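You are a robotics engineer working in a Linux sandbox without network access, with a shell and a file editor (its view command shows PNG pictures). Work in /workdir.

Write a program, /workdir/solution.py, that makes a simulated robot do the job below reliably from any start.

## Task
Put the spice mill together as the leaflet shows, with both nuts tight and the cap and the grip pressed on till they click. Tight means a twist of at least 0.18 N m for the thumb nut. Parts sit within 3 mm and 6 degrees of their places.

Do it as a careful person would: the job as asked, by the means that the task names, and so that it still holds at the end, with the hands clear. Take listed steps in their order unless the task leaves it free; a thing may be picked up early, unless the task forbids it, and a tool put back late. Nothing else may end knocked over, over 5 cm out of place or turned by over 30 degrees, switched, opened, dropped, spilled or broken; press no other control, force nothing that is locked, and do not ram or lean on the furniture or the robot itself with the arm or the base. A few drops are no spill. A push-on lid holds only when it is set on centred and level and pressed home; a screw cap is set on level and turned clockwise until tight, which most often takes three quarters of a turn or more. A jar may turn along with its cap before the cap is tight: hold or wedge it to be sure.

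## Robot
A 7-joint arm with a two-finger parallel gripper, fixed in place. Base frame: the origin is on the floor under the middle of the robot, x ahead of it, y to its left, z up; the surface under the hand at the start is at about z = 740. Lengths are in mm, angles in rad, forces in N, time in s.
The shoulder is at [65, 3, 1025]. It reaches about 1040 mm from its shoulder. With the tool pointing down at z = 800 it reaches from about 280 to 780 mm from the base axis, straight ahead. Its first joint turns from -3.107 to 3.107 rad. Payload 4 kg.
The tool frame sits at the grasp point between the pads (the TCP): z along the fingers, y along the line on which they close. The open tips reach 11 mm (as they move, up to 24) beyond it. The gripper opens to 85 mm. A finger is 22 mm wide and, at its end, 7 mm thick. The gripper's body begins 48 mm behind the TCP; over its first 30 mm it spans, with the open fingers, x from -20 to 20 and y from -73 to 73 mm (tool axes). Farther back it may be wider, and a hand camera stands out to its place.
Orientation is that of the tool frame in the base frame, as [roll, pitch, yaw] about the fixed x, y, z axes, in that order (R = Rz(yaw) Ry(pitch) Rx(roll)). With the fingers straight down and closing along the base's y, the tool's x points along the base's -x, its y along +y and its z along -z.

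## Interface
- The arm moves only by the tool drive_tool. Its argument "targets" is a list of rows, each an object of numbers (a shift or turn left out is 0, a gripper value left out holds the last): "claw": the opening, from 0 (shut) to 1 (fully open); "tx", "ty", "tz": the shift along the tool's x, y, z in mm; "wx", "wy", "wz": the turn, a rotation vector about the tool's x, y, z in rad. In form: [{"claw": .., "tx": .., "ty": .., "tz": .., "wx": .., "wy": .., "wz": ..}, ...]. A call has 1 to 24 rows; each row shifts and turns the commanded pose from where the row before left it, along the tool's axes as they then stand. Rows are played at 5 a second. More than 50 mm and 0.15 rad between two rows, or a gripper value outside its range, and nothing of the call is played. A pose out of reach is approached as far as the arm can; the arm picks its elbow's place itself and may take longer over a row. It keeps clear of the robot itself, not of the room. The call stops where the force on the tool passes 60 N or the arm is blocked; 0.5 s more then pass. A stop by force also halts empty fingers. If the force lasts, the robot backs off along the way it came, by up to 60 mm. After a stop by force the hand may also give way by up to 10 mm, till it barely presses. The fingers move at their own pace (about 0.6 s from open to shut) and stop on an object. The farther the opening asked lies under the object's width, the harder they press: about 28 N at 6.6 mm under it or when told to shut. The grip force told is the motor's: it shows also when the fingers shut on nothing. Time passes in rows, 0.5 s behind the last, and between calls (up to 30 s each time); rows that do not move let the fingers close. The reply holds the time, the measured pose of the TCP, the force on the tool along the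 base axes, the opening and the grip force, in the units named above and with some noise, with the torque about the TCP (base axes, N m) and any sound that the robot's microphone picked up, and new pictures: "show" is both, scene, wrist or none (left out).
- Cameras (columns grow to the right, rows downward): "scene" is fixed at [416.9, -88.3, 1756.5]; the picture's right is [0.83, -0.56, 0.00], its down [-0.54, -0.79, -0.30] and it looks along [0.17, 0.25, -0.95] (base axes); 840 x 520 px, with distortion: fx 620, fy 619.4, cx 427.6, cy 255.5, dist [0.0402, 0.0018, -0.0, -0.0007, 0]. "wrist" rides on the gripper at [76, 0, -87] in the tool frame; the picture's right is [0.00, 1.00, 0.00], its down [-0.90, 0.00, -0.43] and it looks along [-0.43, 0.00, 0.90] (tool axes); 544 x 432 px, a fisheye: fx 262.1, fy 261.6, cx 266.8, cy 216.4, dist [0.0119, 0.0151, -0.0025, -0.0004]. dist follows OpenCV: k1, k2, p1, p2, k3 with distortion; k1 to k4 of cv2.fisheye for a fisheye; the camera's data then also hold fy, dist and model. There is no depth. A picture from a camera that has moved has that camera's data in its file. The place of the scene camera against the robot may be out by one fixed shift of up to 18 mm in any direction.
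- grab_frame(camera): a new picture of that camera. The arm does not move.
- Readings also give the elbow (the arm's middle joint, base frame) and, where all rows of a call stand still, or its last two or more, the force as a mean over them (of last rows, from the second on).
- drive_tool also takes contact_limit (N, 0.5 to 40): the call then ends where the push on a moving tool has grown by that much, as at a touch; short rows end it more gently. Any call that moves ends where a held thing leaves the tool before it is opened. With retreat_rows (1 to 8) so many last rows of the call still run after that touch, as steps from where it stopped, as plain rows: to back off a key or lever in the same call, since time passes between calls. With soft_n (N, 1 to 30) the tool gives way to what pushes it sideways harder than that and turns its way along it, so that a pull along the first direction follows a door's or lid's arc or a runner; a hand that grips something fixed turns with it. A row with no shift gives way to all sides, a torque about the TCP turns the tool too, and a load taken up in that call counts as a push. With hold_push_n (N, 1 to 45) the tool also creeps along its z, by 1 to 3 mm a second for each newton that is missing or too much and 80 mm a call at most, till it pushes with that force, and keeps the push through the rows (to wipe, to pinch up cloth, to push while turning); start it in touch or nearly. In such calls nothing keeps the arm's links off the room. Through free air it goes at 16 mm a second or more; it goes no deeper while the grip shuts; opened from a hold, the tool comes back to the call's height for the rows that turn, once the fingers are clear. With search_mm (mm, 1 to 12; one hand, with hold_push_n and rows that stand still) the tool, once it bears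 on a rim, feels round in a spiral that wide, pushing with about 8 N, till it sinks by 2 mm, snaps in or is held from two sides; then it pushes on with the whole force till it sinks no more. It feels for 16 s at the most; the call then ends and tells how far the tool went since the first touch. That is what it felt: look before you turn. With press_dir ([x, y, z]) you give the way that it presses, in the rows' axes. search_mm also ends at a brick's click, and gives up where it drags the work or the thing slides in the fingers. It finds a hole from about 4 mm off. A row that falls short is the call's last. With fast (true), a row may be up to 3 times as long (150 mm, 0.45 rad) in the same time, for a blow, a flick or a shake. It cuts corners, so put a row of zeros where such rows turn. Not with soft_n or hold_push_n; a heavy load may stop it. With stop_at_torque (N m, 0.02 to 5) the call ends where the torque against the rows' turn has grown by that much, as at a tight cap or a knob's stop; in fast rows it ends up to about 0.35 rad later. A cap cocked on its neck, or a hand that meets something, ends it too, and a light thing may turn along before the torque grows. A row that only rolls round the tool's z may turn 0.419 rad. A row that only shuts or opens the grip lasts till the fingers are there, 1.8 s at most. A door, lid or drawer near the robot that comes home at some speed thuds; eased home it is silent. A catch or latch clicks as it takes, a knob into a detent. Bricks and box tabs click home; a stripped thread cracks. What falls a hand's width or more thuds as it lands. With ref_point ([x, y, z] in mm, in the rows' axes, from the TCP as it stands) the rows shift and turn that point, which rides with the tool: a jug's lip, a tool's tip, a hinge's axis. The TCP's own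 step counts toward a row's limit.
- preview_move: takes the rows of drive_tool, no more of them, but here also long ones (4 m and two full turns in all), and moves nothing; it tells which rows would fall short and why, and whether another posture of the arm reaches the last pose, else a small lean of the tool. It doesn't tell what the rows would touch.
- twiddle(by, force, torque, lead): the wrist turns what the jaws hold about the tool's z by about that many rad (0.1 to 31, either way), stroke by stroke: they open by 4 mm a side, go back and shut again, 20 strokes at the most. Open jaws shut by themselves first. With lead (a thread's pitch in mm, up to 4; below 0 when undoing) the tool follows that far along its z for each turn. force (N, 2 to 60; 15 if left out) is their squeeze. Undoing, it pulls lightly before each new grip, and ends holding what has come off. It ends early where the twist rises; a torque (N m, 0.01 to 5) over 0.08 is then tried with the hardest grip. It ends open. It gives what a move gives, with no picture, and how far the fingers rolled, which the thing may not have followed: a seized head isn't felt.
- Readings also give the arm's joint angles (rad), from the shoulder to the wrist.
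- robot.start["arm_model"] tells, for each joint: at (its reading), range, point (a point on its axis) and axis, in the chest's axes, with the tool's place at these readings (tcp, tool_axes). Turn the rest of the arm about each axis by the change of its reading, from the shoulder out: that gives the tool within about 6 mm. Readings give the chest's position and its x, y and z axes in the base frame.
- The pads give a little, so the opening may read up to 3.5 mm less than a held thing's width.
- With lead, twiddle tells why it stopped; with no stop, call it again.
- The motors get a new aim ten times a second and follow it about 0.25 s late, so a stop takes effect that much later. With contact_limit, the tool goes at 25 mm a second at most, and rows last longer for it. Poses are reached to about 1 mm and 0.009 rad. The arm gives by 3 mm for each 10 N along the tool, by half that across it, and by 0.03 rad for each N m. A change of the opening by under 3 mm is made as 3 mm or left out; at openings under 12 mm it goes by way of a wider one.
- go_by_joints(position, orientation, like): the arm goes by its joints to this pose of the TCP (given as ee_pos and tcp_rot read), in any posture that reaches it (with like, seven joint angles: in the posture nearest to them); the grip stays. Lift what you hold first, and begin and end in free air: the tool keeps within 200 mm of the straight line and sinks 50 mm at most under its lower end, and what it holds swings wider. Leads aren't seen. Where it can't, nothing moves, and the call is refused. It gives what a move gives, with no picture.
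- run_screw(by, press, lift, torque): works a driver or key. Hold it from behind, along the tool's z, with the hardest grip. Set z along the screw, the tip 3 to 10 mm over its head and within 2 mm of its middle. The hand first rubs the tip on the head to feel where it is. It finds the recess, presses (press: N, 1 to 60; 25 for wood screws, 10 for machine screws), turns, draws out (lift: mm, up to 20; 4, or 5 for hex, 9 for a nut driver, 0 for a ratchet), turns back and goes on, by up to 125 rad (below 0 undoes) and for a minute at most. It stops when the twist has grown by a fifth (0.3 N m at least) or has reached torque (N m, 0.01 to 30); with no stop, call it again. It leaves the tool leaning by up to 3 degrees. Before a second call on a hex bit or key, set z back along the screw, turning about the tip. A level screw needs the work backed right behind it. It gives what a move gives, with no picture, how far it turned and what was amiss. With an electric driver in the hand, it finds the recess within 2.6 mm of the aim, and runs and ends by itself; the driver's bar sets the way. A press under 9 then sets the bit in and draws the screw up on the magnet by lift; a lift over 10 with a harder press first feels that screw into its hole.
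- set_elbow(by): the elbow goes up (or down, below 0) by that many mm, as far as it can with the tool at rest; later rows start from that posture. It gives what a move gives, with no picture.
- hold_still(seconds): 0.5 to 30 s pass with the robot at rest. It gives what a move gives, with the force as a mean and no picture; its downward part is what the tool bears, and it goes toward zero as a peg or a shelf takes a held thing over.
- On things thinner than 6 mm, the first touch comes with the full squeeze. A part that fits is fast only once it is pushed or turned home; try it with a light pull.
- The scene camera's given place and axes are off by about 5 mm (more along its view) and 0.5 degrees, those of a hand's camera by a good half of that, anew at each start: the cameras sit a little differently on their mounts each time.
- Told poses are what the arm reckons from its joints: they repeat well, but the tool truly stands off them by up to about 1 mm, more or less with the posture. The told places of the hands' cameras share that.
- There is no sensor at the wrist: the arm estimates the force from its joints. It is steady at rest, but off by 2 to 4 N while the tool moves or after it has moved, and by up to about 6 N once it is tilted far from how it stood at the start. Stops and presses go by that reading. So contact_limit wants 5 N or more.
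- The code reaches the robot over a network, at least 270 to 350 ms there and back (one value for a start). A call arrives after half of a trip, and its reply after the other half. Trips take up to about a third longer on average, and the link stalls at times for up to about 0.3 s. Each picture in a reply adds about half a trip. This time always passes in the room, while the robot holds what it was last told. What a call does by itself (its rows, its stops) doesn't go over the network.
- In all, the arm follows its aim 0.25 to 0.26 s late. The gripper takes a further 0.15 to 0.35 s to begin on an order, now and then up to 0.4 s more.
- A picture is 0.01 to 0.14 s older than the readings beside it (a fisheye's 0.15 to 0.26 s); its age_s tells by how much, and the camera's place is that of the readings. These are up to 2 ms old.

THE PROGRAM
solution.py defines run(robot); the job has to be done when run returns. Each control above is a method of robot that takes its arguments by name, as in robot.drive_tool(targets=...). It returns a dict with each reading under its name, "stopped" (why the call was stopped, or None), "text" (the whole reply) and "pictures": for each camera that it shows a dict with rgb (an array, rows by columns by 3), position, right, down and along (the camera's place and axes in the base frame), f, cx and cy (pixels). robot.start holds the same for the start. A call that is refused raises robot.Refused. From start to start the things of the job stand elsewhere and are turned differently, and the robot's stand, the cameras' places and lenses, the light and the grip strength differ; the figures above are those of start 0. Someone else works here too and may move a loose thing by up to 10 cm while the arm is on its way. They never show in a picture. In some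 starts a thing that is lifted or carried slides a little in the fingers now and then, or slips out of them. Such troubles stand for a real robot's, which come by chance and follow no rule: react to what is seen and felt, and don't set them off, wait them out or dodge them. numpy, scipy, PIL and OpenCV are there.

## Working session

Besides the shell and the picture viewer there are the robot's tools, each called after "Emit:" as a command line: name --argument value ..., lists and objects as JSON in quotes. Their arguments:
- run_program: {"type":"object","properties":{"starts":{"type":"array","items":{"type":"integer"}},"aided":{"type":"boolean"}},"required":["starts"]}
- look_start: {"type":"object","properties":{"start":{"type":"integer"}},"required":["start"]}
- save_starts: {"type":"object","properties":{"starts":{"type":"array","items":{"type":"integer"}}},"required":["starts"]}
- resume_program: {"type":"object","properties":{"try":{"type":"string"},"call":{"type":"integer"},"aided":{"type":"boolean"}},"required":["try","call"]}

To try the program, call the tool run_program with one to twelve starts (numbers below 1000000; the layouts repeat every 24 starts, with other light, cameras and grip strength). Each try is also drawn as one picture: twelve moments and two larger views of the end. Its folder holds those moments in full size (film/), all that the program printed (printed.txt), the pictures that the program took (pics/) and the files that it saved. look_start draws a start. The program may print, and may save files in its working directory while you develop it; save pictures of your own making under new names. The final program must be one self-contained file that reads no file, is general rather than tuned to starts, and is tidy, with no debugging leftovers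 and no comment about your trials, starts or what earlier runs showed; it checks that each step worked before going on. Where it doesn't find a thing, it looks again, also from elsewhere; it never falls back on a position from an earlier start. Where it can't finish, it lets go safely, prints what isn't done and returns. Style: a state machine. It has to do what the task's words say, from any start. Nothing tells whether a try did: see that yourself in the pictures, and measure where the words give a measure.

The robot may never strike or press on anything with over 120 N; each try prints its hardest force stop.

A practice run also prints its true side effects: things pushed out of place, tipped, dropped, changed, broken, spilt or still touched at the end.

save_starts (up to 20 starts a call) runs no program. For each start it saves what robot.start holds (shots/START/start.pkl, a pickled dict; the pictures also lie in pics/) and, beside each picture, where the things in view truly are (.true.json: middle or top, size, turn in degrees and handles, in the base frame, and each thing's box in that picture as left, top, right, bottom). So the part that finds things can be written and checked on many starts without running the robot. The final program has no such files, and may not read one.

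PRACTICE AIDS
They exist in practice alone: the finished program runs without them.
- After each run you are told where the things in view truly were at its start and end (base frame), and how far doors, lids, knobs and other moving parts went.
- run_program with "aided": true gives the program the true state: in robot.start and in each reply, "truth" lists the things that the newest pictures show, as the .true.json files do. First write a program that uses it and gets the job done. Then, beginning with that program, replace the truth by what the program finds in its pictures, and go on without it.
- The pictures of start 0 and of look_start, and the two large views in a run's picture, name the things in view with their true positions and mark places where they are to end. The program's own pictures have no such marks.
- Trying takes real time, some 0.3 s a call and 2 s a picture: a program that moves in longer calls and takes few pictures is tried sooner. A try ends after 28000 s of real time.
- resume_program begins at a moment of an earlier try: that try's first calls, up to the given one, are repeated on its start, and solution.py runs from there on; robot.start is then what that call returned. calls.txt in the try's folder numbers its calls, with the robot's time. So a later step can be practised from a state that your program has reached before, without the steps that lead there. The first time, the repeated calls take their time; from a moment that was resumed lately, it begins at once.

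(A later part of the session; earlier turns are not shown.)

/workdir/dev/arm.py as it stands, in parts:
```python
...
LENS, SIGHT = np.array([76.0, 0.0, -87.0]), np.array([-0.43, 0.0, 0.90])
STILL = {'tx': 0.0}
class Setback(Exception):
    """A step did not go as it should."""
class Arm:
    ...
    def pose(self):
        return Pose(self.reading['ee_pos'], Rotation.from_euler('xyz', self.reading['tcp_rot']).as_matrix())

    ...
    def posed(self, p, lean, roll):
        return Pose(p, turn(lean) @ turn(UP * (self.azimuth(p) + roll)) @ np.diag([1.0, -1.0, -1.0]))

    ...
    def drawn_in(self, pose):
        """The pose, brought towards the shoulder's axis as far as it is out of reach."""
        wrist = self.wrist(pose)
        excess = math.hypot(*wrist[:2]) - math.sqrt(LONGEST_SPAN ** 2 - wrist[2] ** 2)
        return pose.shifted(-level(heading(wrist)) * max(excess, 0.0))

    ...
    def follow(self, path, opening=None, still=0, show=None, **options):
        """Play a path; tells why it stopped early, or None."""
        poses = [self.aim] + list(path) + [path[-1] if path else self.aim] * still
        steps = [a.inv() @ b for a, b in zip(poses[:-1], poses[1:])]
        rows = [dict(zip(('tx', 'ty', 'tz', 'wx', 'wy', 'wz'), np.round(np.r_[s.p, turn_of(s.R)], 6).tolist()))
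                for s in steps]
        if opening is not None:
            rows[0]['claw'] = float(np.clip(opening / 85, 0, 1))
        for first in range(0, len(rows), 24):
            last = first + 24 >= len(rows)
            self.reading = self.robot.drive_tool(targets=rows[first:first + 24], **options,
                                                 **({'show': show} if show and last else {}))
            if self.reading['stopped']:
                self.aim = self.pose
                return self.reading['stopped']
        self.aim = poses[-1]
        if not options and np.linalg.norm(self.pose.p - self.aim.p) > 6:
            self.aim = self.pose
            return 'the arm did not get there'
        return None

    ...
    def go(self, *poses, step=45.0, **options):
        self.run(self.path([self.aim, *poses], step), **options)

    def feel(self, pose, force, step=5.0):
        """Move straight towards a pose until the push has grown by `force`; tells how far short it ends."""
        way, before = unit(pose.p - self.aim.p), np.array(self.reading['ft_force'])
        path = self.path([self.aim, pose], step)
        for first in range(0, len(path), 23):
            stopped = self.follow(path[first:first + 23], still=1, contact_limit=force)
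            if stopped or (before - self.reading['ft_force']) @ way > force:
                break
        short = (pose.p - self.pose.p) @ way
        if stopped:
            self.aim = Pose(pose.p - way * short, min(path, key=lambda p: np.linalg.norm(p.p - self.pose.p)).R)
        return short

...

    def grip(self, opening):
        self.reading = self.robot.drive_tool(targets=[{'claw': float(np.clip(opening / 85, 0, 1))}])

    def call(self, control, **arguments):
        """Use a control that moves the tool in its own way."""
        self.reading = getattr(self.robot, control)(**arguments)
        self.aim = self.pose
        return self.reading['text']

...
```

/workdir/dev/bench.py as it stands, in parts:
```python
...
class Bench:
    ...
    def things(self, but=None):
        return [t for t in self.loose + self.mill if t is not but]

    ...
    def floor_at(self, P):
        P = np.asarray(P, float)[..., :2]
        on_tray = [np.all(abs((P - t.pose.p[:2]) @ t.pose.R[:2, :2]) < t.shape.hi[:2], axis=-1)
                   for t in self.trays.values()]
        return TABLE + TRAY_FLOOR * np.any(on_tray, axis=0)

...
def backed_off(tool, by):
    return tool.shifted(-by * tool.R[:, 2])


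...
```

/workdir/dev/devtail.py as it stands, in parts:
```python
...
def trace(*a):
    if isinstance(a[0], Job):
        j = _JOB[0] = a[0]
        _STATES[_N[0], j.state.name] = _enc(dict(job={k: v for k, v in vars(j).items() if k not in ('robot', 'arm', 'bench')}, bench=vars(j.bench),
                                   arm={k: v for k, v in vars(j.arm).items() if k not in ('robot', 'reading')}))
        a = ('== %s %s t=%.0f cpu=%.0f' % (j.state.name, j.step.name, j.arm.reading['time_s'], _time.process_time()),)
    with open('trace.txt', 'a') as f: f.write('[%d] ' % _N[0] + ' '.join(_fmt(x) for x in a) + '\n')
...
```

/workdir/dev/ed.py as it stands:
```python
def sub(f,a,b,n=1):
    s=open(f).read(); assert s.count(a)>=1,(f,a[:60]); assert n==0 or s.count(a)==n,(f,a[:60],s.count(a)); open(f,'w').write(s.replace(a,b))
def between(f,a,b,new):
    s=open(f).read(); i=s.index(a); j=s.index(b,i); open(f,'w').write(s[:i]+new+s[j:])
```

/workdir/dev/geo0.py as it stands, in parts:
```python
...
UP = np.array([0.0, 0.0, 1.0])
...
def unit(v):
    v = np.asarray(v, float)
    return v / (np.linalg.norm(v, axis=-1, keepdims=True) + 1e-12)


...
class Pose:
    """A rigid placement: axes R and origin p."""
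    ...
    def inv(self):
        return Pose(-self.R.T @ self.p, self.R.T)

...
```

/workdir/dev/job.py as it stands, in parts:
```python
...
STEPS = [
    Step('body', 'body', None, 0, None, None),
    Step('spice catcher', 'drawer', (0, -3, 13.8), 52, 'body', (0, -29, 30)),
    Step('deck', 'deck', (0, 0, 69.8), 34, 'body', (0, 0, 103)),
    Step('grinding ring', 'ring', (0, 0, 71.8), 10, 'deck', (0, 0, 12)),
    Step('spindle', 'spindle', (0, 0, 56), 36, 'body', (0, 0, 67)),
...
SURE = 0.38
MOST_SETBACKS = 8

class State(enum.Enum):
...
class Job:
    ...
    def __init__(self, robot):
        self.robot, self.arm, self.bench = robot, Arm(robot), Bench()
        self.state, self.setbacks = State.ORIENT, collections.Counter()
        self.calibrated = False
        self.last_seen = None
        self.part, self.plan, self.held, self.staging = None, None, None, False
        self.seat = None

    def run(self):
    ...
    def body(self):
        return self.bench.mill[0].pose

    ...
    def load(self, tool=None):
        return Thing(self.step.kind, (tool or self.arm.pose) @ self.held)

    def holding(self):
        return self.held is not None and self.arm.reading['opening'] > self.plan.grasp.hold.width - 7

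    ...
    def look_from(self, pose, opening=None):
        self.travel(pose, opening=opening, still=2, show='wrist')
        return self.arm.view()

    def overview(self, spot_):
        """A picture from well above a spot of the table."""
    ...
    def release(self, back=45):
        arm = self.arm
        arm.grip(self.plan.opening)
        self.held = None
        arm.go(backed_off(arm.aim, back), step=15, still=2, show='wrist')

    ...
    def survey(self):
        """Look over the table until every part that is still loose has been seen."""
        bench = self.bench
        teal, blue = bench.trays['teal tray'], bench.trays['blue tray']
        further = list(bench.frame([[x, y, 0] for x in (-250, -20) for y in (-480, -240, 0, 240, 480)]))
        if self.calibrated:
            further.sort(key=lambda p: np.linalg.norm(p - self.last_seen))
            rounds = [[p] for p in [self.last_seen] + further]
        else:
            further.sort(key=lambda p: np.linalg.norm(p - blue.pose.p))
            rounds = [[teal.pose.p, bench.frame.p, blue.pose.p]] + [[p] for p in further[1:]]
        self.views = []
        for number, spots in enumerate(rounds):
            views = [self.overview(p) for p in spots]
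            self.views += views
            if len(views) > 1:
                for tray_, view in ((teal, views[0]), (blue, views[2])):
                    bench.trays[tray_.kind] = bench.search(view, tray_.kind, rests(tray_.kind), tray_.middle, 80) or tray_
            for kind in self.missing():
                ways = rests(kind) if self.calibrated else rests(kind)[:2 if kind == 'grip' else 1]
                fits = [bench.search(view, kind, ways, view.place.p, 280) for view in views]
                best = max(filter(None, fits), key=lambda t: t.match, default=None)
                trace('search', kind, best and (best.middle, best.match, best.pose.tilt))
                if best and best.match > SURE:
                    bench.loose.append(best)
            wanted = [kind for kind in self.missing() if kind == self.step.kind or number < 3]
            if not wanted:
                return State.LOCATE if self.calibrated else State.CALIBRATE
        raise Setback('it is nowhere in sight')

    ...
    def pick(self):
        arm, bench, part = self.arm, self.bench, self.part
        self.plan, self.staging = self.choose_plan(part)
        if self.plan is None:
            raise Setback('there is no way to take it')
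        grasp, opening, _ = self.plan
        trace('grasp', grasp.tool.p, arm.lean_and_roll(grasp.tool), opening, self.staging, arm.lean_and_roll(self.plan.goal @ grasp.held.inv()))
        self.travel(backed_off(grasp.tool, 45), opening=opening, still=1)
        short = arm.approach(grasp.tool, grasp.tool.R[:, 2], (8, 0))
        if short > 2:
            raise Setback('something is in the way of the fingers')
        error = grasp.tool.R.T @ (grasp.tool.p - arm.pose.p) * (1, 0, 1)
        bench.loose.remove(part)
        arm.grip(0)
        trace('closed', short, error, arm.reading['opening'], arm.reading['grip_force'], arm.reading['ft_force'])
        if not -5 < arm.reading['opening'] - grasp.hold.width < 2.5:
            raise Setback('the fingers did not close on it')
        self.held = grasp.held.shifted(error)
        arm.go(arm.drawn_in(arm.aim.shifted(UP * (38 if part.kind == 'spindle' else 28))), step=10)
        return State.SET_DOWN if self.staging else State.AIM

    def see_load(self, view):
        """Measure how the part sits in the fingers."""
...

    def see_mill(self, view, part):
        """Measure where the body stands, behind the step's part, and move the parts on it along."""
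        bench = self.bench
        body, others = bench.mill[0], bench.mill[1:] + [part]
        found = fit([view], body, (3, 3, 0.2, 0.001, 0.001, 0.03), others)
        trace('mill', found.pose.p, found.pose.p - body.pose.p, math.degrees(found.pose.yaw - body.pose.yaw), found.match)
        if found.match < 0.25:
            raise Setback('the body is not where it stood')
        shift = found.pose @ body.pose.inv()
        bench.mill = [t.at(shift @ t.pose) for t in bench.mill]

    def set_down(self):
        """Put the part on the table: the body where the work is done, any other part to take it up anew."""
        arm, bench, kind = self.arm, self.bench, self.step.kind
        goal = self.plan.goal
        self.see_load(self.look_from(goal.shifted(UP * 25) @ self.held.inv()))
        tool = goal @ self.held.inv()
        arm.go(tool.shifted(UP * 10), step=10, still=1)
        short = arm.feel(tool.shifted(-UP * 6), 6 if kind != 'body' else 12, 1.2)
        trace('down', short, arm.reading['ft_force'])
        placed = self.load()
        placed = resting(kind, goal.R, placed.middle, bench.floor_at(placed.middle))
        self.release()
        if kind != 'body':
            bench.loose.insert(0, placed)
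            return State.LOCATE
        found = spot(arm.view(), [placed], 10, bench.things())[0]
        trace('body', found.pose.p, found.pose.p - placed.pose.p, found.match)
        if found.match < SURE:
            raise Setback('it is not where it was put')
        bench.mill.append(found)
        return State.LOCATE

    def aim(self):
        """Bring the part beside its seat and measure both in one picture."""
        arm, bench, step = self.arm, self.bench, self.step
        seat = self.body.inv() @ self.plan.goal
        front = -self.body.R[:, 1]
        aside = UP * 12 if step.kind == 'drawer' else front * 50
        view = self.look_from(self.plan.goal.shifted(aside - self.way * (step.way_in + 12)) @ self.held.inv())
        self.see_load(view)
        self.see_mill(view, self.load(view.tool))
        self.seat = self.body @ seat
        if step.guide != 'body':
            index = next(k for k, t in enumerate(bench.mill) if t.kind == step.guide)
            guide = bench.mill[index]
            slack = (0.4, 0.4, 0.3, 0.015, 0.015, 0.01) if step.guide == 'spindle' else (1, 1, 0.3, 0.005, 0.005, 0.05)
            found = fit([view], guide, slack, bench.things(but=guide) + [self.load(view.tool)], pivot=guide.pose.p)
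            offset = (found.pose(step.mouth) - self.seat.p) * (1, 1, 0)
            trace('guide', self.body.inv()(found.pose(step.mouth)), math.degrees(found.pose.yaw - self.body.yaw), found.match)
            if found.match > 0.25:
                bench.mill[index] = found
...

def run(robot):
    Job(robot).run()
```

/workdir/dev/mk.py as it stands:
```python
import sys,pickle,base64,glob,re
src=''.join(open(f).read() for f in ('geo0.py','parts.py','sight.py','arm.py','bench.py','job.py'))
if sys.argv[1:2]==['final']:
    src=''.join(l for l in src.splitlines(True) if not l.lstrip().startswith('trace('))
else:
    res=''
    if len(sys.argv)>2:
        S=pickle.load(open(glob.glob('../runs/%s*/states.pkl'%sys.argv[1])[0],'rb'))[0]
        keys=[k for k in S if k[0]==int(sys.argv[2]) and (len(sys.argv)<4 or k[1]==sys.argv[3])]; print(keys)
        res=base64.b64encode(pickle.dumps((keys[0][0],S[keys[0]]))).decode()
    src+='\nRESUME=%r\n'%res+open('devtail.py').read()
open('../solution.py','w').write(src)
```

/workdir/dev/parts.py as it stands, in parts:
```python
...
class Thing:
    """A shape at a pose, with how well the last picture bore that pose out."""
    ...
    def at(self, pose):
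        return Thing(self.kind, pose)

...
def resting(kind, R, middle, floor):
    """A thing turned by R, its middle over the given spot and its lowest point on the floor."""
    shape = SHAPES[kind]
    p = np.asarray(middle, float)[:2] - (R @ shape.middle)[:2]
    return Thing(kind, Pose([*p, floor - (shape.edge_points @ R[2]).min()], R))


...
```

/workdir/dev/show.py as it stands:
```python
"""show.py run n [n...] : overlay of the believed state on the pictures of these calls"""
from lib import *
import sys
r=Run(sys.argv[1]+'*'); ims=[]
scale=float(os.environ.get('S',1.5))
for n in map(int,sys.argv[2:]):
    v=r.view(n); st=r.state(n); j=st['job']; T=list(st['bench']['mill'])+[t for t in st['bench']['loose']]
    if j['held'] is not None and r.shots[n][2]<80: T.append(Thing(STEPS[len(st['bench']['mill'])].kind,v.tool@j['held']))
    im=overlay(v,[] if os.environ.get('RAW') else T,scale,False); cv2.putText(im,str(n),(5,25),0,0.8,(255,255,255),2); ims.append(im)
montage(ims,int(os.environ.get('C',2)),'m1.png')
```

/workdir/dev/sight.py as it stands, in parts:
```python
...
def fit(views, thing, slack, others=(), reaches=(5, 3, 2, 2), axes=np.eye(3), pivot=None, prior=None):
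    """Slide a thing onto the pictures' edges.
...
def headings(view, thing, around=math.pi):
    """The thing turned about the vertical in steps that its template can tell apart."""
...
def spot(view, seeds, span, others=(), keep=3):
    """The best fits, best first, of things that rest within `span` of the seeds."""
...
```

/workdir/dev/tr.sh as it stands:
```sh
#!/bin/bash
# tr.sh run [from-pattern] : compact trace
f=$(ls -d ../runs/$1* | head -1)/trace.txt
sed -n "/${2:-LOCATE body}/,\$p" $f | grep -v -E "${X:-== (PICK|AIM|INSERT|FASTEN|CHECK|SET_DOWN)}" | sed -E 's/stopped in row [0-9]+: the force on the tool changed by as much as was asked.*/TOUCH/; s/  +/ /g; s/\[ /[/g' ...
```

```bash
cd /workdir/dev; ./tr.sh 012_start3 "LOCATE spice"; echo; X='==' ./tr.sh 012_start0 "LOCATE spindle"; echo; ./tr.sh 012_start9 "CALIBRATE"; S=1 C=3 python show.py 012_start3 21 28; cp m1.png m2.png
```

```text
[20] == LOCATE spice catcher t=96 cpu=31
[21] close [661.21 341.16 762.25] [-0.59 -0.04 0.47] -88.62 0.02 0.62
[21] grasp [628.92 340.38 780.76] ([0. 0. 0.], -0.51) 35.50 False ([-0. 0. 0.], -0.01)
[23] leg 8 [0.68 0.02 -2.96] (0.00, -0.60, 3.40)
[24] leg 0 [-0.12 -0.58 0.44] (0.10, 0.10, 3.20)
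[25] closed 0.42 [0.14 -0. 0.44] 17.90 21.30 (-0.10, 0.50, 3.20)
[27] stopped: drive_tool stopped in row 1: the held thing left the tool; the commanded pose is now the measured one
[27] SETBACK stopped in row 1: the held thing left the tool; the commanded pose is now the measured one
[27] == RECOVER spice catcher t=112 cpu=31

[67] close [660.97 272.07 804.58] [-2.19 -0.04 -0.01] 87.08 0.00 0.68
[67] grasp [660.97 272.07 824.38] ([0. 0. 0.], 0.05) 27.80 False ([0. 0. 0.], 0.52)
[69] leg 8 [-0.07 0.43 -0.08] (1.00, 1.10, 1.30)
[70] leg 0 [-0.07 -0.27 0.62] (0.40, 1.10, 1.40)
[71] closed 0.61 [0.19 -0. 0.62] 9.90 27.60 (0.50, 0.70, 1.50)
[73] load [-0.11 0.31 0.08] [0. -0.02 0. ] 0.48
[73] mill [552.94 90.51 739.57] [0.22 0.13 -0.1 ] 0.15 0.77
[75] leg 43 [0.62 -0.07 -0.27] (1.00, 0.20, -3.00)
[76] leg 38 [-0.48 -0.17 -0.37] (1.50, 0.00, -2.30)
[77] in 19.64 [-0.16 -0.36 75.63] (0.40, 1.50, 0.40) TOUCH
[78] stopped: drive_tool stopped in row 3: it sank and bears again, or is held from two sides; the commanded pose is now the measured one
[78] search the tool went since the first touch: [1.9, -3.4, -7.6] | stopped in row 3: it sank and bears again, or is held from two sides; the commanded pose is now the measured one [3.48 0.41 67.74]
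[79] in 11.73 [3.46 0.31 67.74] (-0.30, 1.20, -0.30) TOUCH
[80] search the tool went since the first touch: [1.7, 1.6, -0.7] [1.53 2.08 67.14]
[81] in 10.93 [1.74 2.16 66.95] (1.30, 1.20, -2.40) TOUCH
[82] search the tool went since the first touch: [1.7, 1.7, -0.5] [0.13 3.32 66.36]
[83] in 10.53 [1.27 3.23 66.55] (-1.80, 1.30, -0.60) TOUCH
[84] stopped: drive_tool stopped in row 3: it sank and bears again, or is held from two sides; the commanded pose is now the measured one
[84] search the tool went since the first touch: [-5.1, 3.4, -12.2] | stopped in row 3: it sank and bears again, or is held from two sides; the commanded pose is now the measured one [-1.27 2.57 54.27]
[84] SETBACK it does not go in

[4] == CALIBRATE body t=17 cpu=28
[9] mount 5 [1.32 0.77 1.45] [-4.44 6.42 1.54] [573.32 -468.15 740. ] -150.67 0.58
[9] bench ((teal tray, [744.05 -275.81 746.22], 0.52), (blue tray, [375.64 -618.45 745.73], 0.58), (body, [573.32 -468.15 791.65], 0.58), (deck, [808.84 -340.76 755.63], 0.92), (hopper, [440.38 -681.72 766.84], 0.72), (drawer, [769.63 -244.11 761.79], 0.72), (
[9] == LOCATE body t=62 cpu=30
[10] close [573.01 -467.46 792. ] [-0.31 0.69 0.35] -150.60 0.04 0.75
[10] grasp [573.01 -467.47 801.08] ([0. 0. 0.], 1.25) 76 True ([-0. 0. 0.], 1.57)
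[12] leg 8 [0.68 0.27 1.22] (1.00, -0.40, 0.60)
[13] leg 0 [-0.51 -0.53 -0.08] (1.60, -1.70, -0.60)
[14] closed -0.13 [0.71 -0. -0.08] 58.00 26.80 (2.40, -2.10, -0.90)
[15] SETBACK the arm did not get there
[15] == RECOVER body t=78 cpu=31
```

```bash
cd /workdir/dev; ls ../runs/012_start3/film; tail -8 ../runs/012_start3/calls.txt | tr '\n' ';'; RAW=1 S=1 C=2 python show.py 012_start3 21 28
```

```text
00_0s.png
01_9s.png
02_49s.png
03_56s.png
04_64s.png
05_71s.png
06_82s.png
07_88s.png
08_95s.png
09_101s.png
10_113s.png
11_114s.png
21 101.0 s drive_tool;22 103.7 s drive_tool;23 106.4 s drive_tool;24 108.2 s drive_tool;25 109.6 s drive_tool;26 111.1 s drive_tool;27 112.0 s drive_tool;28 113.3 s drive_tool;
```

View /workdir/dev/m1.png

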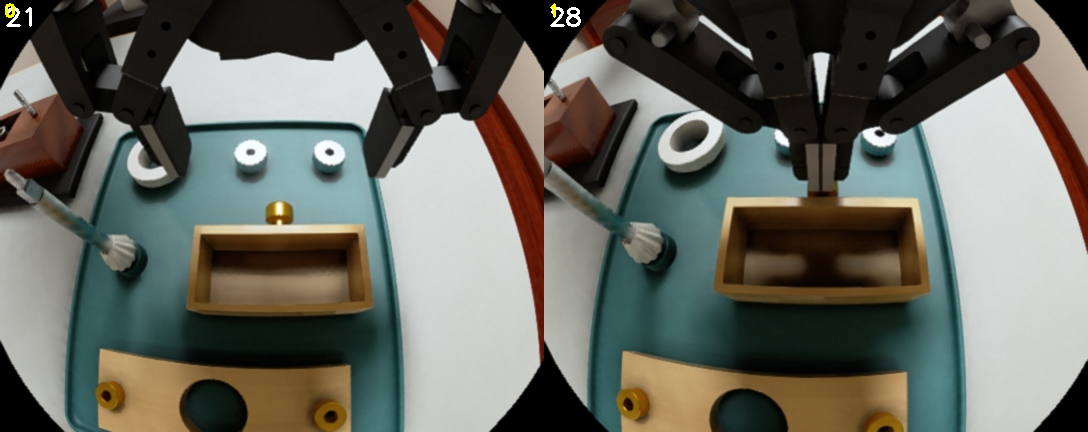

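```bash
cd /workdir/dev; python - <<'E'
from ed import *
sub('arm.py',"self.aim.p) > 6:","self.aim.p) > 12:")
between('arm.py','    def feel','    def grip','''    def feel(self, pose, force, step=5.0, enough=1.0):
        """Move straight towards a pose until something pushes back with `force`; tells how far short it ends.

        The force reading is noisy, so a touch more than `enough` short counts only if a second try gets no further.
        """
        way, short = unit(pose.p - self.aim.p), math.inf
        while True:
            path = self.path([self.aim, pose], step)
            leg, before = path[:23], short
            stopped = self.follow(leg, still=1, contact_limit=force)
            if stopped and 'as much as was asked' not in stopped:
                raise Setback(stopped)
            short = (pose.p - self.pose.p) @ way
            touch = Pose(pose.p - way * short, min(leg, key=lambda p: np.linalg.norm(p.p - self.pose.p)).R)
            if stopped:
                self.aim = touch
            elif (self.aim.p - touch.p) @ way > 1.5 and np.dot(self.reading['ft_force'], way) < -4:
                self.go(touch)
            elif len(leg) == len(path):
                return short
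            if short <= enough or before - short < 1.0:
                return short

    def approach(self, pose, way, legs, force=9.0):
        """Feel along a direction towards a pose, taking out the arm's following error at each of the given
        distances before it; tells whether the way was free."""
        for left in legs:
            stop = pose.shifted(-way * left)
            short = self.feel(stop, force, 6.0 if left > 4 else 3.0)
            trace('leg', left, self.pose.p - stop.p, self.reading['ft_force'])
            if short > 3:
                return False
            if not self.reading['stopped']:
                self.aim = self.aim.shifted(self.pose.p - stop.p)
        return True

''')
sub('job.py',"""        short = arm.approach(grasp.tool, grasp.tool.R[:, 2], (8, 0))
        if short > 2:""","""        if not arm.approach(grasp.tool, grasp.tool.R[:, 2], (8, 0)):""")
sub('job.py',"trace('closed', short, error","trace('closed', error")
sub('job.py',"""        self.held = grasp.held.shifted(error)
""","""        self.held = grasp.held.shifted(error)
        if not self.staging:
            self.place = self.body.inv() @ self.plan.goal
""")
sub('job.py',"        self.seat = None\n","        self.place, self.seat, self.views = None, None, []\n")
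sub('job.py',"        self.views = []\n","")
sub('job.py',"            self.views += views\n","            self.views += views * (not self.calibrated)\n")
between('job.py','    def see_mill','    def set_down','''    def see_mill(self, view, *hiders):
        """Measure where the body stands and move the parts on it along; if it has been moved, find it again."""
        bench = self.bench

        def shifted(old, new):
            return [t.at(new.pose @ old.pose.inv() @ t.pose) for t in bench.mill]

        def refit(mill):
            return fit([view], mill[0], (3, 3, 0.2, 0.001, 0.001, 0.03), mill[1:] + list(hiders))

        found = refit(bench.mill)
        trace('mill', found.pose.p, found.pose.p - self.body.p, math.degrees(found.pose.yaw - self.body.yaw), found.match)
        if found.match < 0.45:
            top = bench.mill[2 if len(bench.mill) > 2 else 0]
            seeds = [t for x, y in itertools.product(range(-100, 101, 50), repeat=2)
                     for t in headings(view, top.at(top.pose.shifted((x, y, 0))), 0.8)]
            found = max([found] + [refit(shifted(top, t)) for t in spot(view, seeds, 30, hiders)], key=lambda t: t.match)
            trace('mill again', found.pose.p, found.match)
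        if found.match < 0.3:
            raise Setback('the mill cannot be made out')
        moved = np.linalg.norm(found.points - bench.mill[0].points, axis=1).max()
        bench.mill = shifted(bench.mill[0], found)
        return moved

''')
between('job.py','    def set_down','def run(robot)','''    def set_down(self):
        """Put the part on the table: the body where the work is done, any other part to take it up anew."""
        arm, bench, kind = self.arm, self.bench, self.step.kind
        goal = self.plan.goal
        self.see_load(self.look_from(goal.shifted(UP * 25) @ self.held.inv()))
        tool = goal @ self.held.inv()
        arm.go(tool.shifted(UP * 10), step=10, still=1)
        short = arm.feel(tool.shifted(-UP * 6), 8 if kind != 'body' else 12, 1.2, enough=8)
        trace('down', short, arm.reading['ft_force'])
        placed = self.load()
        placed = resting(kind, goal.R, placed.middle, bench.floor_at(placed.middle))
        self.release()
        if kind != 'body':
            bench.loose.insert(0, placed)
            return State.LOCATE
        found = spot(arm.view(), [placed], 10, bench.things())[0]
        trace('body', found.pose.p, found.pose.p - placed.pose.p, found.match)
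        if found.match < SURE:
            raise Setback('it is not where it was put')
        bench.mill.append(found)
        return State.LOCATE

    def aim(self):
        """Bring the part beside its seat and measure both in one picture."""
        bench, step = self.bench, self.step
        aside = UP * 12 if step.kind == 'drawer' else self.body.R[:, 1] * -50
        hover = (self.body @ self.place).shifted(aside - self.way * (step.way_in + 12))
        view = self.look_from(hover @ self.held.inv())
        self.see_load(view)
        if self.see_mill(view, self.load(view.tool)) > 8:
            raise Setback('the mill has been moved')
        self.seat = self.body @ self.place
        if step.guide != 'body':
            index = next(k for k, t in enumerate(bench.mill) if t.kind == step.guide)
            guide = bench.mill[index]
            slack = (0.4, 0.4, 0.3, 0.015, 0.015, 0.01) if step.guide == 'spindle' else (1, 1, 0.3, 0.005, 0.005, 0.05)
            found = fit([view], guide, slack, bench.things(but=guide) + [self.load(view.tool)], pivot=guide.pose.p)
            offset = (found.pose(step.mouth) - self.seat.p) * (1, 1, 0)
            trace('guide', self.body.inv()(found.pose(step.mouth)), math.degrees(found.pose.yaw - self.body.yaw), found.match)
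            if found.match > 0.25:
                bench.mill[index] = found
                self.seat = self.seat.shifted(offset)
        return State.INSERT

    def insert(self):
        """Feel the part along its way in; where it bears on a rim, feel round for the hole."""
        arm, step, way = self.arm, self.step, self.way
        sliding = step.kind == 'drawer'
        tool = self.seat.shifted(UP * sliding) @ self.held.inv()
        if (arm.feel(tool.shifted(-way * (step.way_in + 12)), 9, 10) > 3
                or not arm.approach(tool, way, (step.way_in + 7, step.way_in + 2))):
            raise Setback('something is in its way')
        beyond, before = 0 if sliding else 4, math.inf
        for _ in range(4):
            short = arm.feel(tool.shifted(way * beyond), 7 if sliding else 9, 2.0, enough=beyond + 1.8) - beyond
            trace('in', short, self.body.inv()(self.load().pose.p), arm.reading['ft_force'], arm.reading['stopped'])
            if short < 1.8 or step.kind in ('nut', 'cap', 'grip'):
                return State.FASTEN
            if before - short < 1.5:
                break
            before = short
            text = arm.call('drive_tool', targets=[STILL] * 3, hold_push_n=7, search_mm=4,
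                            press_dir=(arm.aim.R.T @ way).tolist())
            trace('search', text[text.find('the tool went'):], self.body.inv()(self.load().pose.p))
            left = (tool.p - arm.aim.p) @ way
            if left < 1.0:
                return State.FASTEN
            tool = arm.aim.shifted(way * left)
        raise Setback('it does not go in')

    def fasten(self):
        arm, step = self.arm, self.step
        if step.kind == 'nut':
            for _ in range(4):
                text = arm.call('twiddle', by=31, force=15, torque=0.3, lead=1.0)
                trace('twiddle', text[text.find('moment'):], self.body.inv()(self.load().pose.p))
                if arm.reading['stopped']:
                    break
        if step.kind in ('cap', 'grip'):
            arm.feel(arm.aim.shifted(-UP * 25), 35, 1.5, enough=99)
            trace('press', arm.reading['ft_force'], arm.reading['stopped'], self.body.inv()(self.load().pose.p))
        self.release()
        return State.CHECK

    def check(self):
        bench, step = self.bench, self.step
        view = self.arm.view()
        self.see_mill(view, Thing(step.kind, self.seat))
        found = fit([view], Thing(step.kind, self.seat), (1.5, 1.5, 2, 0.04, 0.04, 0.02), bench.mill)
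        trace('check', self.body.inv()(found.pose.p), math.degrees(found.pose.tilt), math.degrees(found.pose.yaw - self.body.yaw), found.match)
        bench.mill.append(found)
        if step.kind == 'collar':
            R = self.arm.posed(self.body.p, np.zeros(3), 0.0).R
            self.look_from(Pose(self.body((0, 0, 235)) - R @ LENS, R), 85)
        return State.LOCATE if len(bench.mill) < len(STEPS) else State.FINISH

    def recover(self):
        """Draw back from whatever went wrong and choose where to go on."""
        arm, bench = self.arm, self.bench
        arm.follow([], still=2, show='both')
        if self.setbacks[self.step] > MOST_SETBACKS:
            return State.DONE
        if self.holding():
            if self.staging:
                return State.SET_DOWN
            depth = (self.load().pose.p - (self.body @ self.place).p) @ self.way + self.step.way_in + 8
            if depth > 0:
                arm.follow(arm.path([arm.aim, arm.aim.shifted(-self.way * depth)], 5))
            return State.AIM
        if self.held is not None:
            self.last_seen, self.held = arm.pose.p, None
        if self.plan and arm.opening < self.plan.opening:
            arm.grip(self.plan.opening)
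        arm.follow(arm.path([arm.aim, arm.drawn_in(backed_off(arm.aim, 40))], 10))
        return State.ORIENT if len(bench.trays) < 2 else State.LOCATE if self.calibrated else State.SURVEY

    def finish(self):
        self.overview(self.body.p)
        return State.DONE


''')
sub('job.py',"MOST_SETBACKS = 8","MOST_SETBACKS = 3")
E
python mk.py
```

```text
(no output)
```

Emit:
run_program --starts '[3,0,9]'

```text
start 3: the program ran to its end; ended at 160 s after 43 calls; force stops 0; side effects: none; picture: runs/013_start3/film.png
truly, at the start (base frame, mm): spice mill body middle [594.0, 14.0, 792.0], turned -13.0 degrees; spice catcher middle [660.0, 342.0, 762.0], turned -88.0 degrees; mill deck middle [758.0, 305.0, 756.0], turned -88.0 degrees; grinding ring middle [578.0, 240.0, 755.0], turned -88.0 degrees; grinding spindle middle [663.0, 232.0, 805.0], turned -88.0 degrees; brass hopper middle [748.0, -216.0, 767.0], turned -90.0 degrees; hopper cover middle [659.0, -156.0, 750.0], turned -90.0 degrees; red collar middle [658.0, -236.0, 750.0], turned -90.0 degrees; crank arm middle [567.0, -174.0, 756.0], turned -90.0 degrees; thumb nut middle [573.0, 380.0, 752.0], turned -88.0 degrees; thumb nut middle [575.0, 318.0, 752.0], turned -88.0 degrees; spindle cap middle [658.0, -296.0, 753.0], turned -90.0 degrees; crank grip middle [493.0, -216.0, 753.0], turned 60.0 degrees; teal mill tray middle [666.0, 303.0, 749.0], turned -88.0 degrees
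truly, at the end (base frame, mm): spice mill body middle [566.0, 44.0, 792.0], turned -85.0 degrees; spice catcher middle [477.0, 29.0, 757.0], turned -85.0 degrees; mill deck middle [758.0, 305.0, 756.0], turned -88.0 degrees; grinding ring middle [578.0, 240.0, 755.0], turned -88.0 degrees; grinding spindle middle [663.0, 232.0, 805.0], turned -88.0 degrees; brass hopper middle [748.0, -216.0, 767.0], turned -90.0 degrees; hopper cover middle [659.0, -156.0, 750.0], turned -90.0 degrees; red collar middle [658.0, -236.0, 750.0], turned -90.0 degrees; crank arm middle [567.0, -174.0, 756.0], turned -90.0 degrees; thumb nut middle [573.0, 380.0, 752.0], turned -88.0 degrees; thumb nut middle [575.0, 318.0, 752.0], turned -88.0 degrees; spindle cap middle [658.0, -296.0, 753.0], turned -90.0 degrees; crank grip middle [493.0, -216.0, 753.0], turned 60.0 degrees; blue mill tray middle [656.0, -216.0, 746.0], turned -90.0 degrees; teal mill tray middle [666.0, 303.0, 749.0], turned -88.0 degrees
spice catcher: something is in its way
spice catcher: there is no way to take it
spice catcher: there is no way to take it
spice catcher: there is no way to take it

start 0: the program ran to its end; ended at 1053 s after 239 calls; force stops 0; side effects: mill crank is still touched; picture: runs/013_start0/film.png
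truly, at the start (base frame, mm): spice mill body middle [618.0, 80.0, 792.0], turned -61.0 degrees; spice catcher middle [668.0, 382.0, 762.0], turned -93.0 degrees; mill deck middle [762.0, 337.0, 756.0], turned -93.0 degrees; grinding ring middle [578.0, 286.0, 755.0], turned -93.0 degrees; grinding spindle middle [662.0, 272.0, 805.0], turned -93.0 degrees; brass hopper middle [754.0, -172.0, 767.0], turned -92.0 degrees; hopper cover middle [665.0, -109.0, 750.0], turned -92.0 degrees; red collar middle [663.0, -189.0, 750.0], turned -92.0 degrees; crank arm middle [571.0, -194.0, 756.0], turned -62.0 degrees; thumb nut middle [585.0, 426.0, 752.0], turned -93.0 degrees; thumb nut middle [582.0, 364.0, 752.0], turned -93.0 degrees; spindle cap middle [661.0, -249.0, 753.0], turned -92.0 degrees; crank grip middle [491.0, -104.0, 753.0], turned 49.0 degrees; blue mill tray middle [662.0, -169.0, 746.0], turned -92.0 degrees
truly, at the end (base frame, mm): spice mill body middle [552.0, 90.0, 792.0], turned -80.0 degrees; spice catcher middle [540.0, 88.0, 771.0], turned -80.0 degrees; mill deck middle [553.0, 90.0, 821.0], turned -80.0 degrees; grinding ring middle [553.0, 89.0, 822.0], turned -117.0 degrees; grinding spindle middle [553.0, 90.0, 856.0], turned -8.0 degrees; brass hopper middle [553.0, 90.0, 854.0], turned -80.0 degrees; hopper cover middle [553.0, 90.0, 881.0], turned -52.0 degrees; red collar middle [553.0, 90.0, 891.0], turned -163.0 degrees; crank arm middle [561.0, 52.0, 917.0], turned -79.0 degrees; thumb nut middle [564.0, 23.0, 843.0], turned -158.0 degrees; thumb nut middle [540.0, 157.0, 843.0], turned -111.0 degrees; spindle cap middle [661.0, -249.0, 753.0], turned -92.0 degrees; crank grip middle [491.0, -104.0, 753.0], turned 49.0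 degrees; blue mill tray middle [662.0, -169.0, 746.0], turned -92.0 degrees; teal mill tray middle [671.0, 342.0, 749.0], turned -93.0 degrees; spice mill leaflet middle [927.0, 80.0, 873.0], turned -90.0 degrees
red collar: it does not go in
red collar: it does not go in
red collar: it does not go in
crank arm: it does not go in
crank arm: it does not go in
crank arm: it does not go in
crank arm: it does not go in

start 9: the program ran to its end; ended at 995 s after 242 calls; force stops 0; side effects: none; picture: runs/013_start9/film.png
truly, at the start (base frame, mm): spice mill body middle [574.0, -469.0, 792.0], turned -150.0 degrees; spice catcher middle [770.0, -245.0, 762.0], turned -135.0 degrees; mill deck middle [810.0, -341.0, 756.0], turned -135.0 degrees; grinding ring middle [639.0, -255.0, 755.0], turned -135.0 degrees; grinding spindle middle [692.0, -322.0, 805.0], turned -135.0 degrees; brass hopper middle [441.0, -682.0, 767.0], turned -135.0 degrees; hopper cover middle [420.0, -576.0, 750.0], turned -135.0 degrees; red collar middle [363.0, -632.0, 750.0], turned -135.0 degrees; crank arm middle [322.0, -560.0, 756.0], turned -146.0 degrees; thumb nut middle [737.0, -156.0, 752.0], turned -135.0 degrees; thumb nut middle [694.0, -200.0, 752.0], turned -135.0 degrees; spindle cap middle [321.0, -675.0, 753.0], turned -135.0 degrees; crank grip middle [255.0, -516.0, 753.0], turned -10.0 degrees
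truly, at the end (base frame, mm): spice mill body middle [442.0, -319.0, 792.0], turned -129.0 degrees; spice catcher middle [430.0, -310.0, 771.0], turned -129.0 degrees; mill deck middle [441.0, -319.0, 821.0], turned -129.0 degrees; grinding ring middle [442.0, -319.0, 822.0], turned -147.0 degrees; brass hopper middle [443.0, -319.0, 854.0], turned -130.0 degrees; hopper cover middle [443.0, -319.0, 881.0], turned -50.0 degrees; red collar middle [443.0, -319.0, 891.0], turned -104.0 degrees; crank arm middle [419.0, -349.0, 903.0], turned -129.0 degrees; thumb nut middle [485.0, -267.0, 843.0], turned -154.0 degrees; thumb nut middle [398.0, -372.0, 843.0], turned 147.0 degrees; spindle cap middle [443.0, -320.0, 918.0], turned 43.0 degrees; crank grip middle [394.0, -381.0, 914.0], turned -100.0 degrees; blue mill tray middle [376.0, -617.0, 746.0], turned -135.0 degrees; teal mill tray middle [745.0, -276.0, 749.0], turned -135.0 degrees
body: the arm did not get there
body: the arm did not get there
first thumb nut: stopped in row 3: the held thing left the tool; the commanded pose is now the measured one
first thumb nut: stopped in row 3: the held thing left the tool; the commanded pose is now the measured one
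```

```bash
cd /workdir/dev; X='== (PICK|AIM|INSERT|FASTEN|CHECK|SET_DOWN)|leg|mill|close|grasp' W=500 ./tr.sh 013_start3 "LOCATE spice"
```

```text
[20] == LOCATE spice catcher t=96 cpu=31
[28] load [-9.93 0.12 19.24] [-0. -0.49 0. ] 0.53
[32] SETBACK something is in its way
[32] == RECOVER spice catcher t=130 cpu=37
[35] == LOCATE spice catcher t=135 cpu=37
[35] == SURVEY spice catcher t=135 cpu=37
[36] search drawer ([478.01 27.28 756.99], 0.81, 3.14)
[36] == LOCATE spice catcher t=138 cpu=38
[36] SETBACK there is no way to take it
[36] == RECOVER spice catcher t=138 cpu=40
[38] == LOCATE spice catcher t=145 cpu=40
[38] == SURVEY spice catcher t=145 cpu=40
[39] search drawer ([477.95 27.63 757.01], 0.81, 3.14)
[39] == LOCATE spice catcher t=147 cpu=42
[39] SETBACK there is no way to take it
[39] == RECOVER spice catcher t=147 cpu=44
[41] == LOCATE spice catcher t=154 cpu=44
[41] == SURVEY spice catcher t=154 cpu=44
[42] search drawer ([478.04 27.42 756.98], 0.80, 3.14)
[42] == LOCATE spice catcher t=155 cpu=44
[42] SETBACK there is no way to take it
[42] == RECOVER spice catcher t=155 cpu=46
```

```bash
cd /workdir/dev; X='== (PICK|AIM|INSERT|FASTEN|CHECK|SET_DOWN)|leg|mill|close|grasp|stopped: drive_tool stopped in row 3: it sank' W=520 ./tr.sh 013_start9 "LOCATE body" | sed 's/| stopped in row 3: it sank and bears again, or is held from two sides; the commanded pose is now the measured one/SANK/'
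```

```text
[9] == LOCATE body t=62 cpu=30
[15] SETBACK the arm did not get there
[15] == RECOVER body t=77 cpu=31
[17] SETBACK the arm did not get there
[17] == RECOVER body t=83 cpu=31
[19] load [0.08 -1.09 2.39] [0.01 0.01 0. ] 0.53
[21] down 6.47 (1.90, -2.70, -10.40)
[23] body [441.03 -317.52 740.54] [-1.8 1.41 0.54] 0.73
[23] == LOCATE spice catcher t=98 cpu=32
[31] load [0.01 0.33 -1.33] [0. 0.02 0.01] 0.46
[36] in 1.13 [-0.08 -3.93 15.35] (1.10, -0.40, -1.10) None
[38] check [0.23 -3.59 14.75] 3.70 -0.03 0.43
[38] == LOCATE deck t=140 cpu=37
[46] load [-0.38 -0.7 -0.45] [0.01 0.01 -0.01] 0.65
[51] in 0.61 [0.91 -0.69 70.33] (1.60, 0.20, -0.70) None
[53] check [0.35 -0.69 70.64] 0.24 180.40 0.76
[53] == LOCATE grinding ring t=177 cpu=38
[60] load [0.03 0.2 -0.56] [-0. -0. 0.] 0.54
[60] guide [0.29 -0.51 82.62] 180.50 0.71
[65] in 0.46 [0.02 -0.96 72.66] (1.20, -0.50, -0.60) None
[67] check [-0.09 -0.08 71.69] 0.43 119.98 0.63
[67] == LOCATE spindle t=208 cpu=40
[74] load [-0.39 -0.46 -0.05] [0. -0. -0.] 0.53
[80] in -0.81 [0.17 -0.03 55.5 ] (1.90, 0.10, 0.20) None
[82] check [0.32 -0.29 56.07] 0.26 179.93 0.70
[82] == LOCATE hopper t=243 cpu=41
[90] load [-1.43 0.24 5.15] [0. -0.01 -0.01] 0.64
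[90] guide [0.73 -0.14 168.07] 179.94 0.45
[96] in 12.76 [1.59 2.87 104.6 ] (0.70, -1.20, 0.80) TOUCH
[97] search the tool went since the first touch: [0.1, 2.4, -11.4] SANK [-0.52 1.04 93.27]
[98] in 1.47 [-0.49 1.29 93.28] (1.10, -1.00, -0.40) TOUCH
[100] check [-0.5 0.61 92.89] 0.44 180.17 0.68
[100] == LOCATE first thumb nut t=293 cpu=43
[106] stopped: drive_tool stopped in row 3: the held thing left the tool; the commanded pose is now the measured one
[106] SETBACK stopped in row 3: the held thing left the tool; the commanded pose is now the measured one
[106] == RECOVER first thumb nut t=308 cpu=44
[109] == LOCATE first thumb nut t=313 cpu=44
[115] stopped: drive_tool stopped in row 3: the held thing left the tool; the commanded pose is now the measured one
[115] SETBACK stopped in row 3: the held thing left the tool; the commanded pose is now the measured one
[115] == RECOVER first thumb nut t=327 cpu=45
[118] == LOCATE first thumb nut t=331 cpu=45
[118] == SURVEY first thumb nut t=331 cpu=45
[119] search nut ([737.12 -153.28 751.84], 0.86, 0.00)
[119] search nut ([699.99 -201.09 751.84], 0.77, 0.00)
[119] == LOCATE first thumb nut t=334 cpu=49
[126] load [-0.74 -0.23 -0.17] [0. -0.01 0. ] 0.71
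[131] in 6.14 [-68.22 0.42 101.84] (0.20, -1.60, 0.10) TOUCH
[132] twiddle moment: [0.19, -0.02, -0.11] | opening: 37.2 | grip_force: 0.1 | fingers rolled: 16.581 | strokes: 6 [-67.73 0.02 99.74]
[133] twiddle moment: [0.11, 0.19, 0.03] | opening: 37.2 | grip_force: 0.1 | fingers rolled: 12.566 | strokes: 5 [-67.34 0.4 97.84]
[134] stopped: twiddle the twist at the wrist rose to the torque asked for
[134] twiddle moment: [0.1, 0.19, -0.08] | opening: 36.5 | grip_force: 0.0 | fingers rolled: 8.831 | strokes: 5 | stopped: the twist at the wrist rose to the torque asked for [-67.92 0.25 97.34]
[136] check [-68.06 0.88 94.73] 1.29 119.73 0.71
[136] == LOCATE second thumb nut t=548 cpu=51
[145] load [-0.01 0.06 -0.14] [0. 0.01 -0. ] 0.66
[150] in 5.80 [67.73 -0.87 101.47] (-0.60, -1.10, 0.40) TOUCH
[151] twiddle moment: [0.35, 0.3, -0.04] | opening: 37.2 | grip_force: 0.1 | fingers rolled: 15.708 | strokes: 6 [68.25 0.45 98.95]
[152] twiddle moment: [0.08, 0.23, -0.12] | opening: 37.2 | grip_force: 0.0 | fingers rolled: 15.708 | strokes: 6 [68.95 1.22 96.17]
[153] stopped: twiddle the twist at the wrist rose to the torque asked for
[153] twiddle moment: [0.18, 0.2, -0.23] | opening: 37.2 | grip_force: 0.1 | fingers rolled: 6.51 | strokes: 5 | stopped: the twist at the wrist rose to the torque asked for [66.95 -1.08 95.59]
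[155] check [68.17 -0.62 95.18] 0.64 90.11 0.78
[155] == LOCATE hopper cover t=771 cpu=53
[162] load [-1.18 -0.63 -0.14] [0. -0.01 -0. ] 0.81
[162] guide [0.82 0.86 168.07] 179.93 0.40
[166] in 0.66 [0.49 0.32 136.46] (-0.30, -0.40, 4.00) None
[168] check [0.12 0.54 136.38] 0.29 209.79 0.73
[168] == LOCATE red collar t=806 cpu=55
[176] load [-1.2 0.22 -0.05] [0. 0.02 -0. ] 0.56
[176] guide [0.33 0.69 168.08] 179.94 0.48
[181] in -0.20 [0.01 -0.13 146.49] (-0.10, -1.00, -0.80) None
[183] check [-0.13 0.87 146.94] 0.41 149.95 0.53
[184] == LOCATE crank arm t=848 cpu=57
[191] load [0.71 0.26 -1.18] [-0. 0. 0.] 0.71
[191] guide [1.02 1.26 168.06] 179.96 0.68
[196] in 0.33 [0.26 0.94 156.33] (-0.10, -2.30, 0.30) None
[198] check [-1.42 0.48 157.41] 2.89 -0.27 0.77
[198] == LOCATE spindle cap t=882 cpu=58
[206] load [-2.51 -1.15 2.29] [-0. -0.01 0. ] 0.59
[206] guide [0.49 1.75 168.06] 179.95 0.41
[211] in 7.21 [0.72 2.89 172.91] (-0.60, -0.90, 1.10) TOUCH
[213] press (2.40, -1.50, 2.10) None [-0.24 3.44 161.21]
[215] check [0.53 2.54 165.27] 0.69 300.60 0.55
[215] == LOCATE crank grip t=926 cpu=60
[222] load [1.42 0.43 0.21] [-0. -0.01 0. ] 0.75
[224] down 6.48 (0.80, -1.30, -0.20)
[226] == LOCATE crank grip t=955 cpu=61
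[233] load [-0.96 0.15 -0.73] [0. -0.01 0. ] 0.70
[233] guide [74.67 1.47 173.39] -0.01 0.71
[237] in -2.85 [74.82 1.15 162.87] (1.00, -0.90, 3.40) None
[239] press (-0.50, -4.40, 4.50) None [77.53 2.17 148.78]
[241] check [74.66 2.3 165.73] 1.23 209.93 0.16
[241] == FINISH crank grip t=992 cpu=62
```

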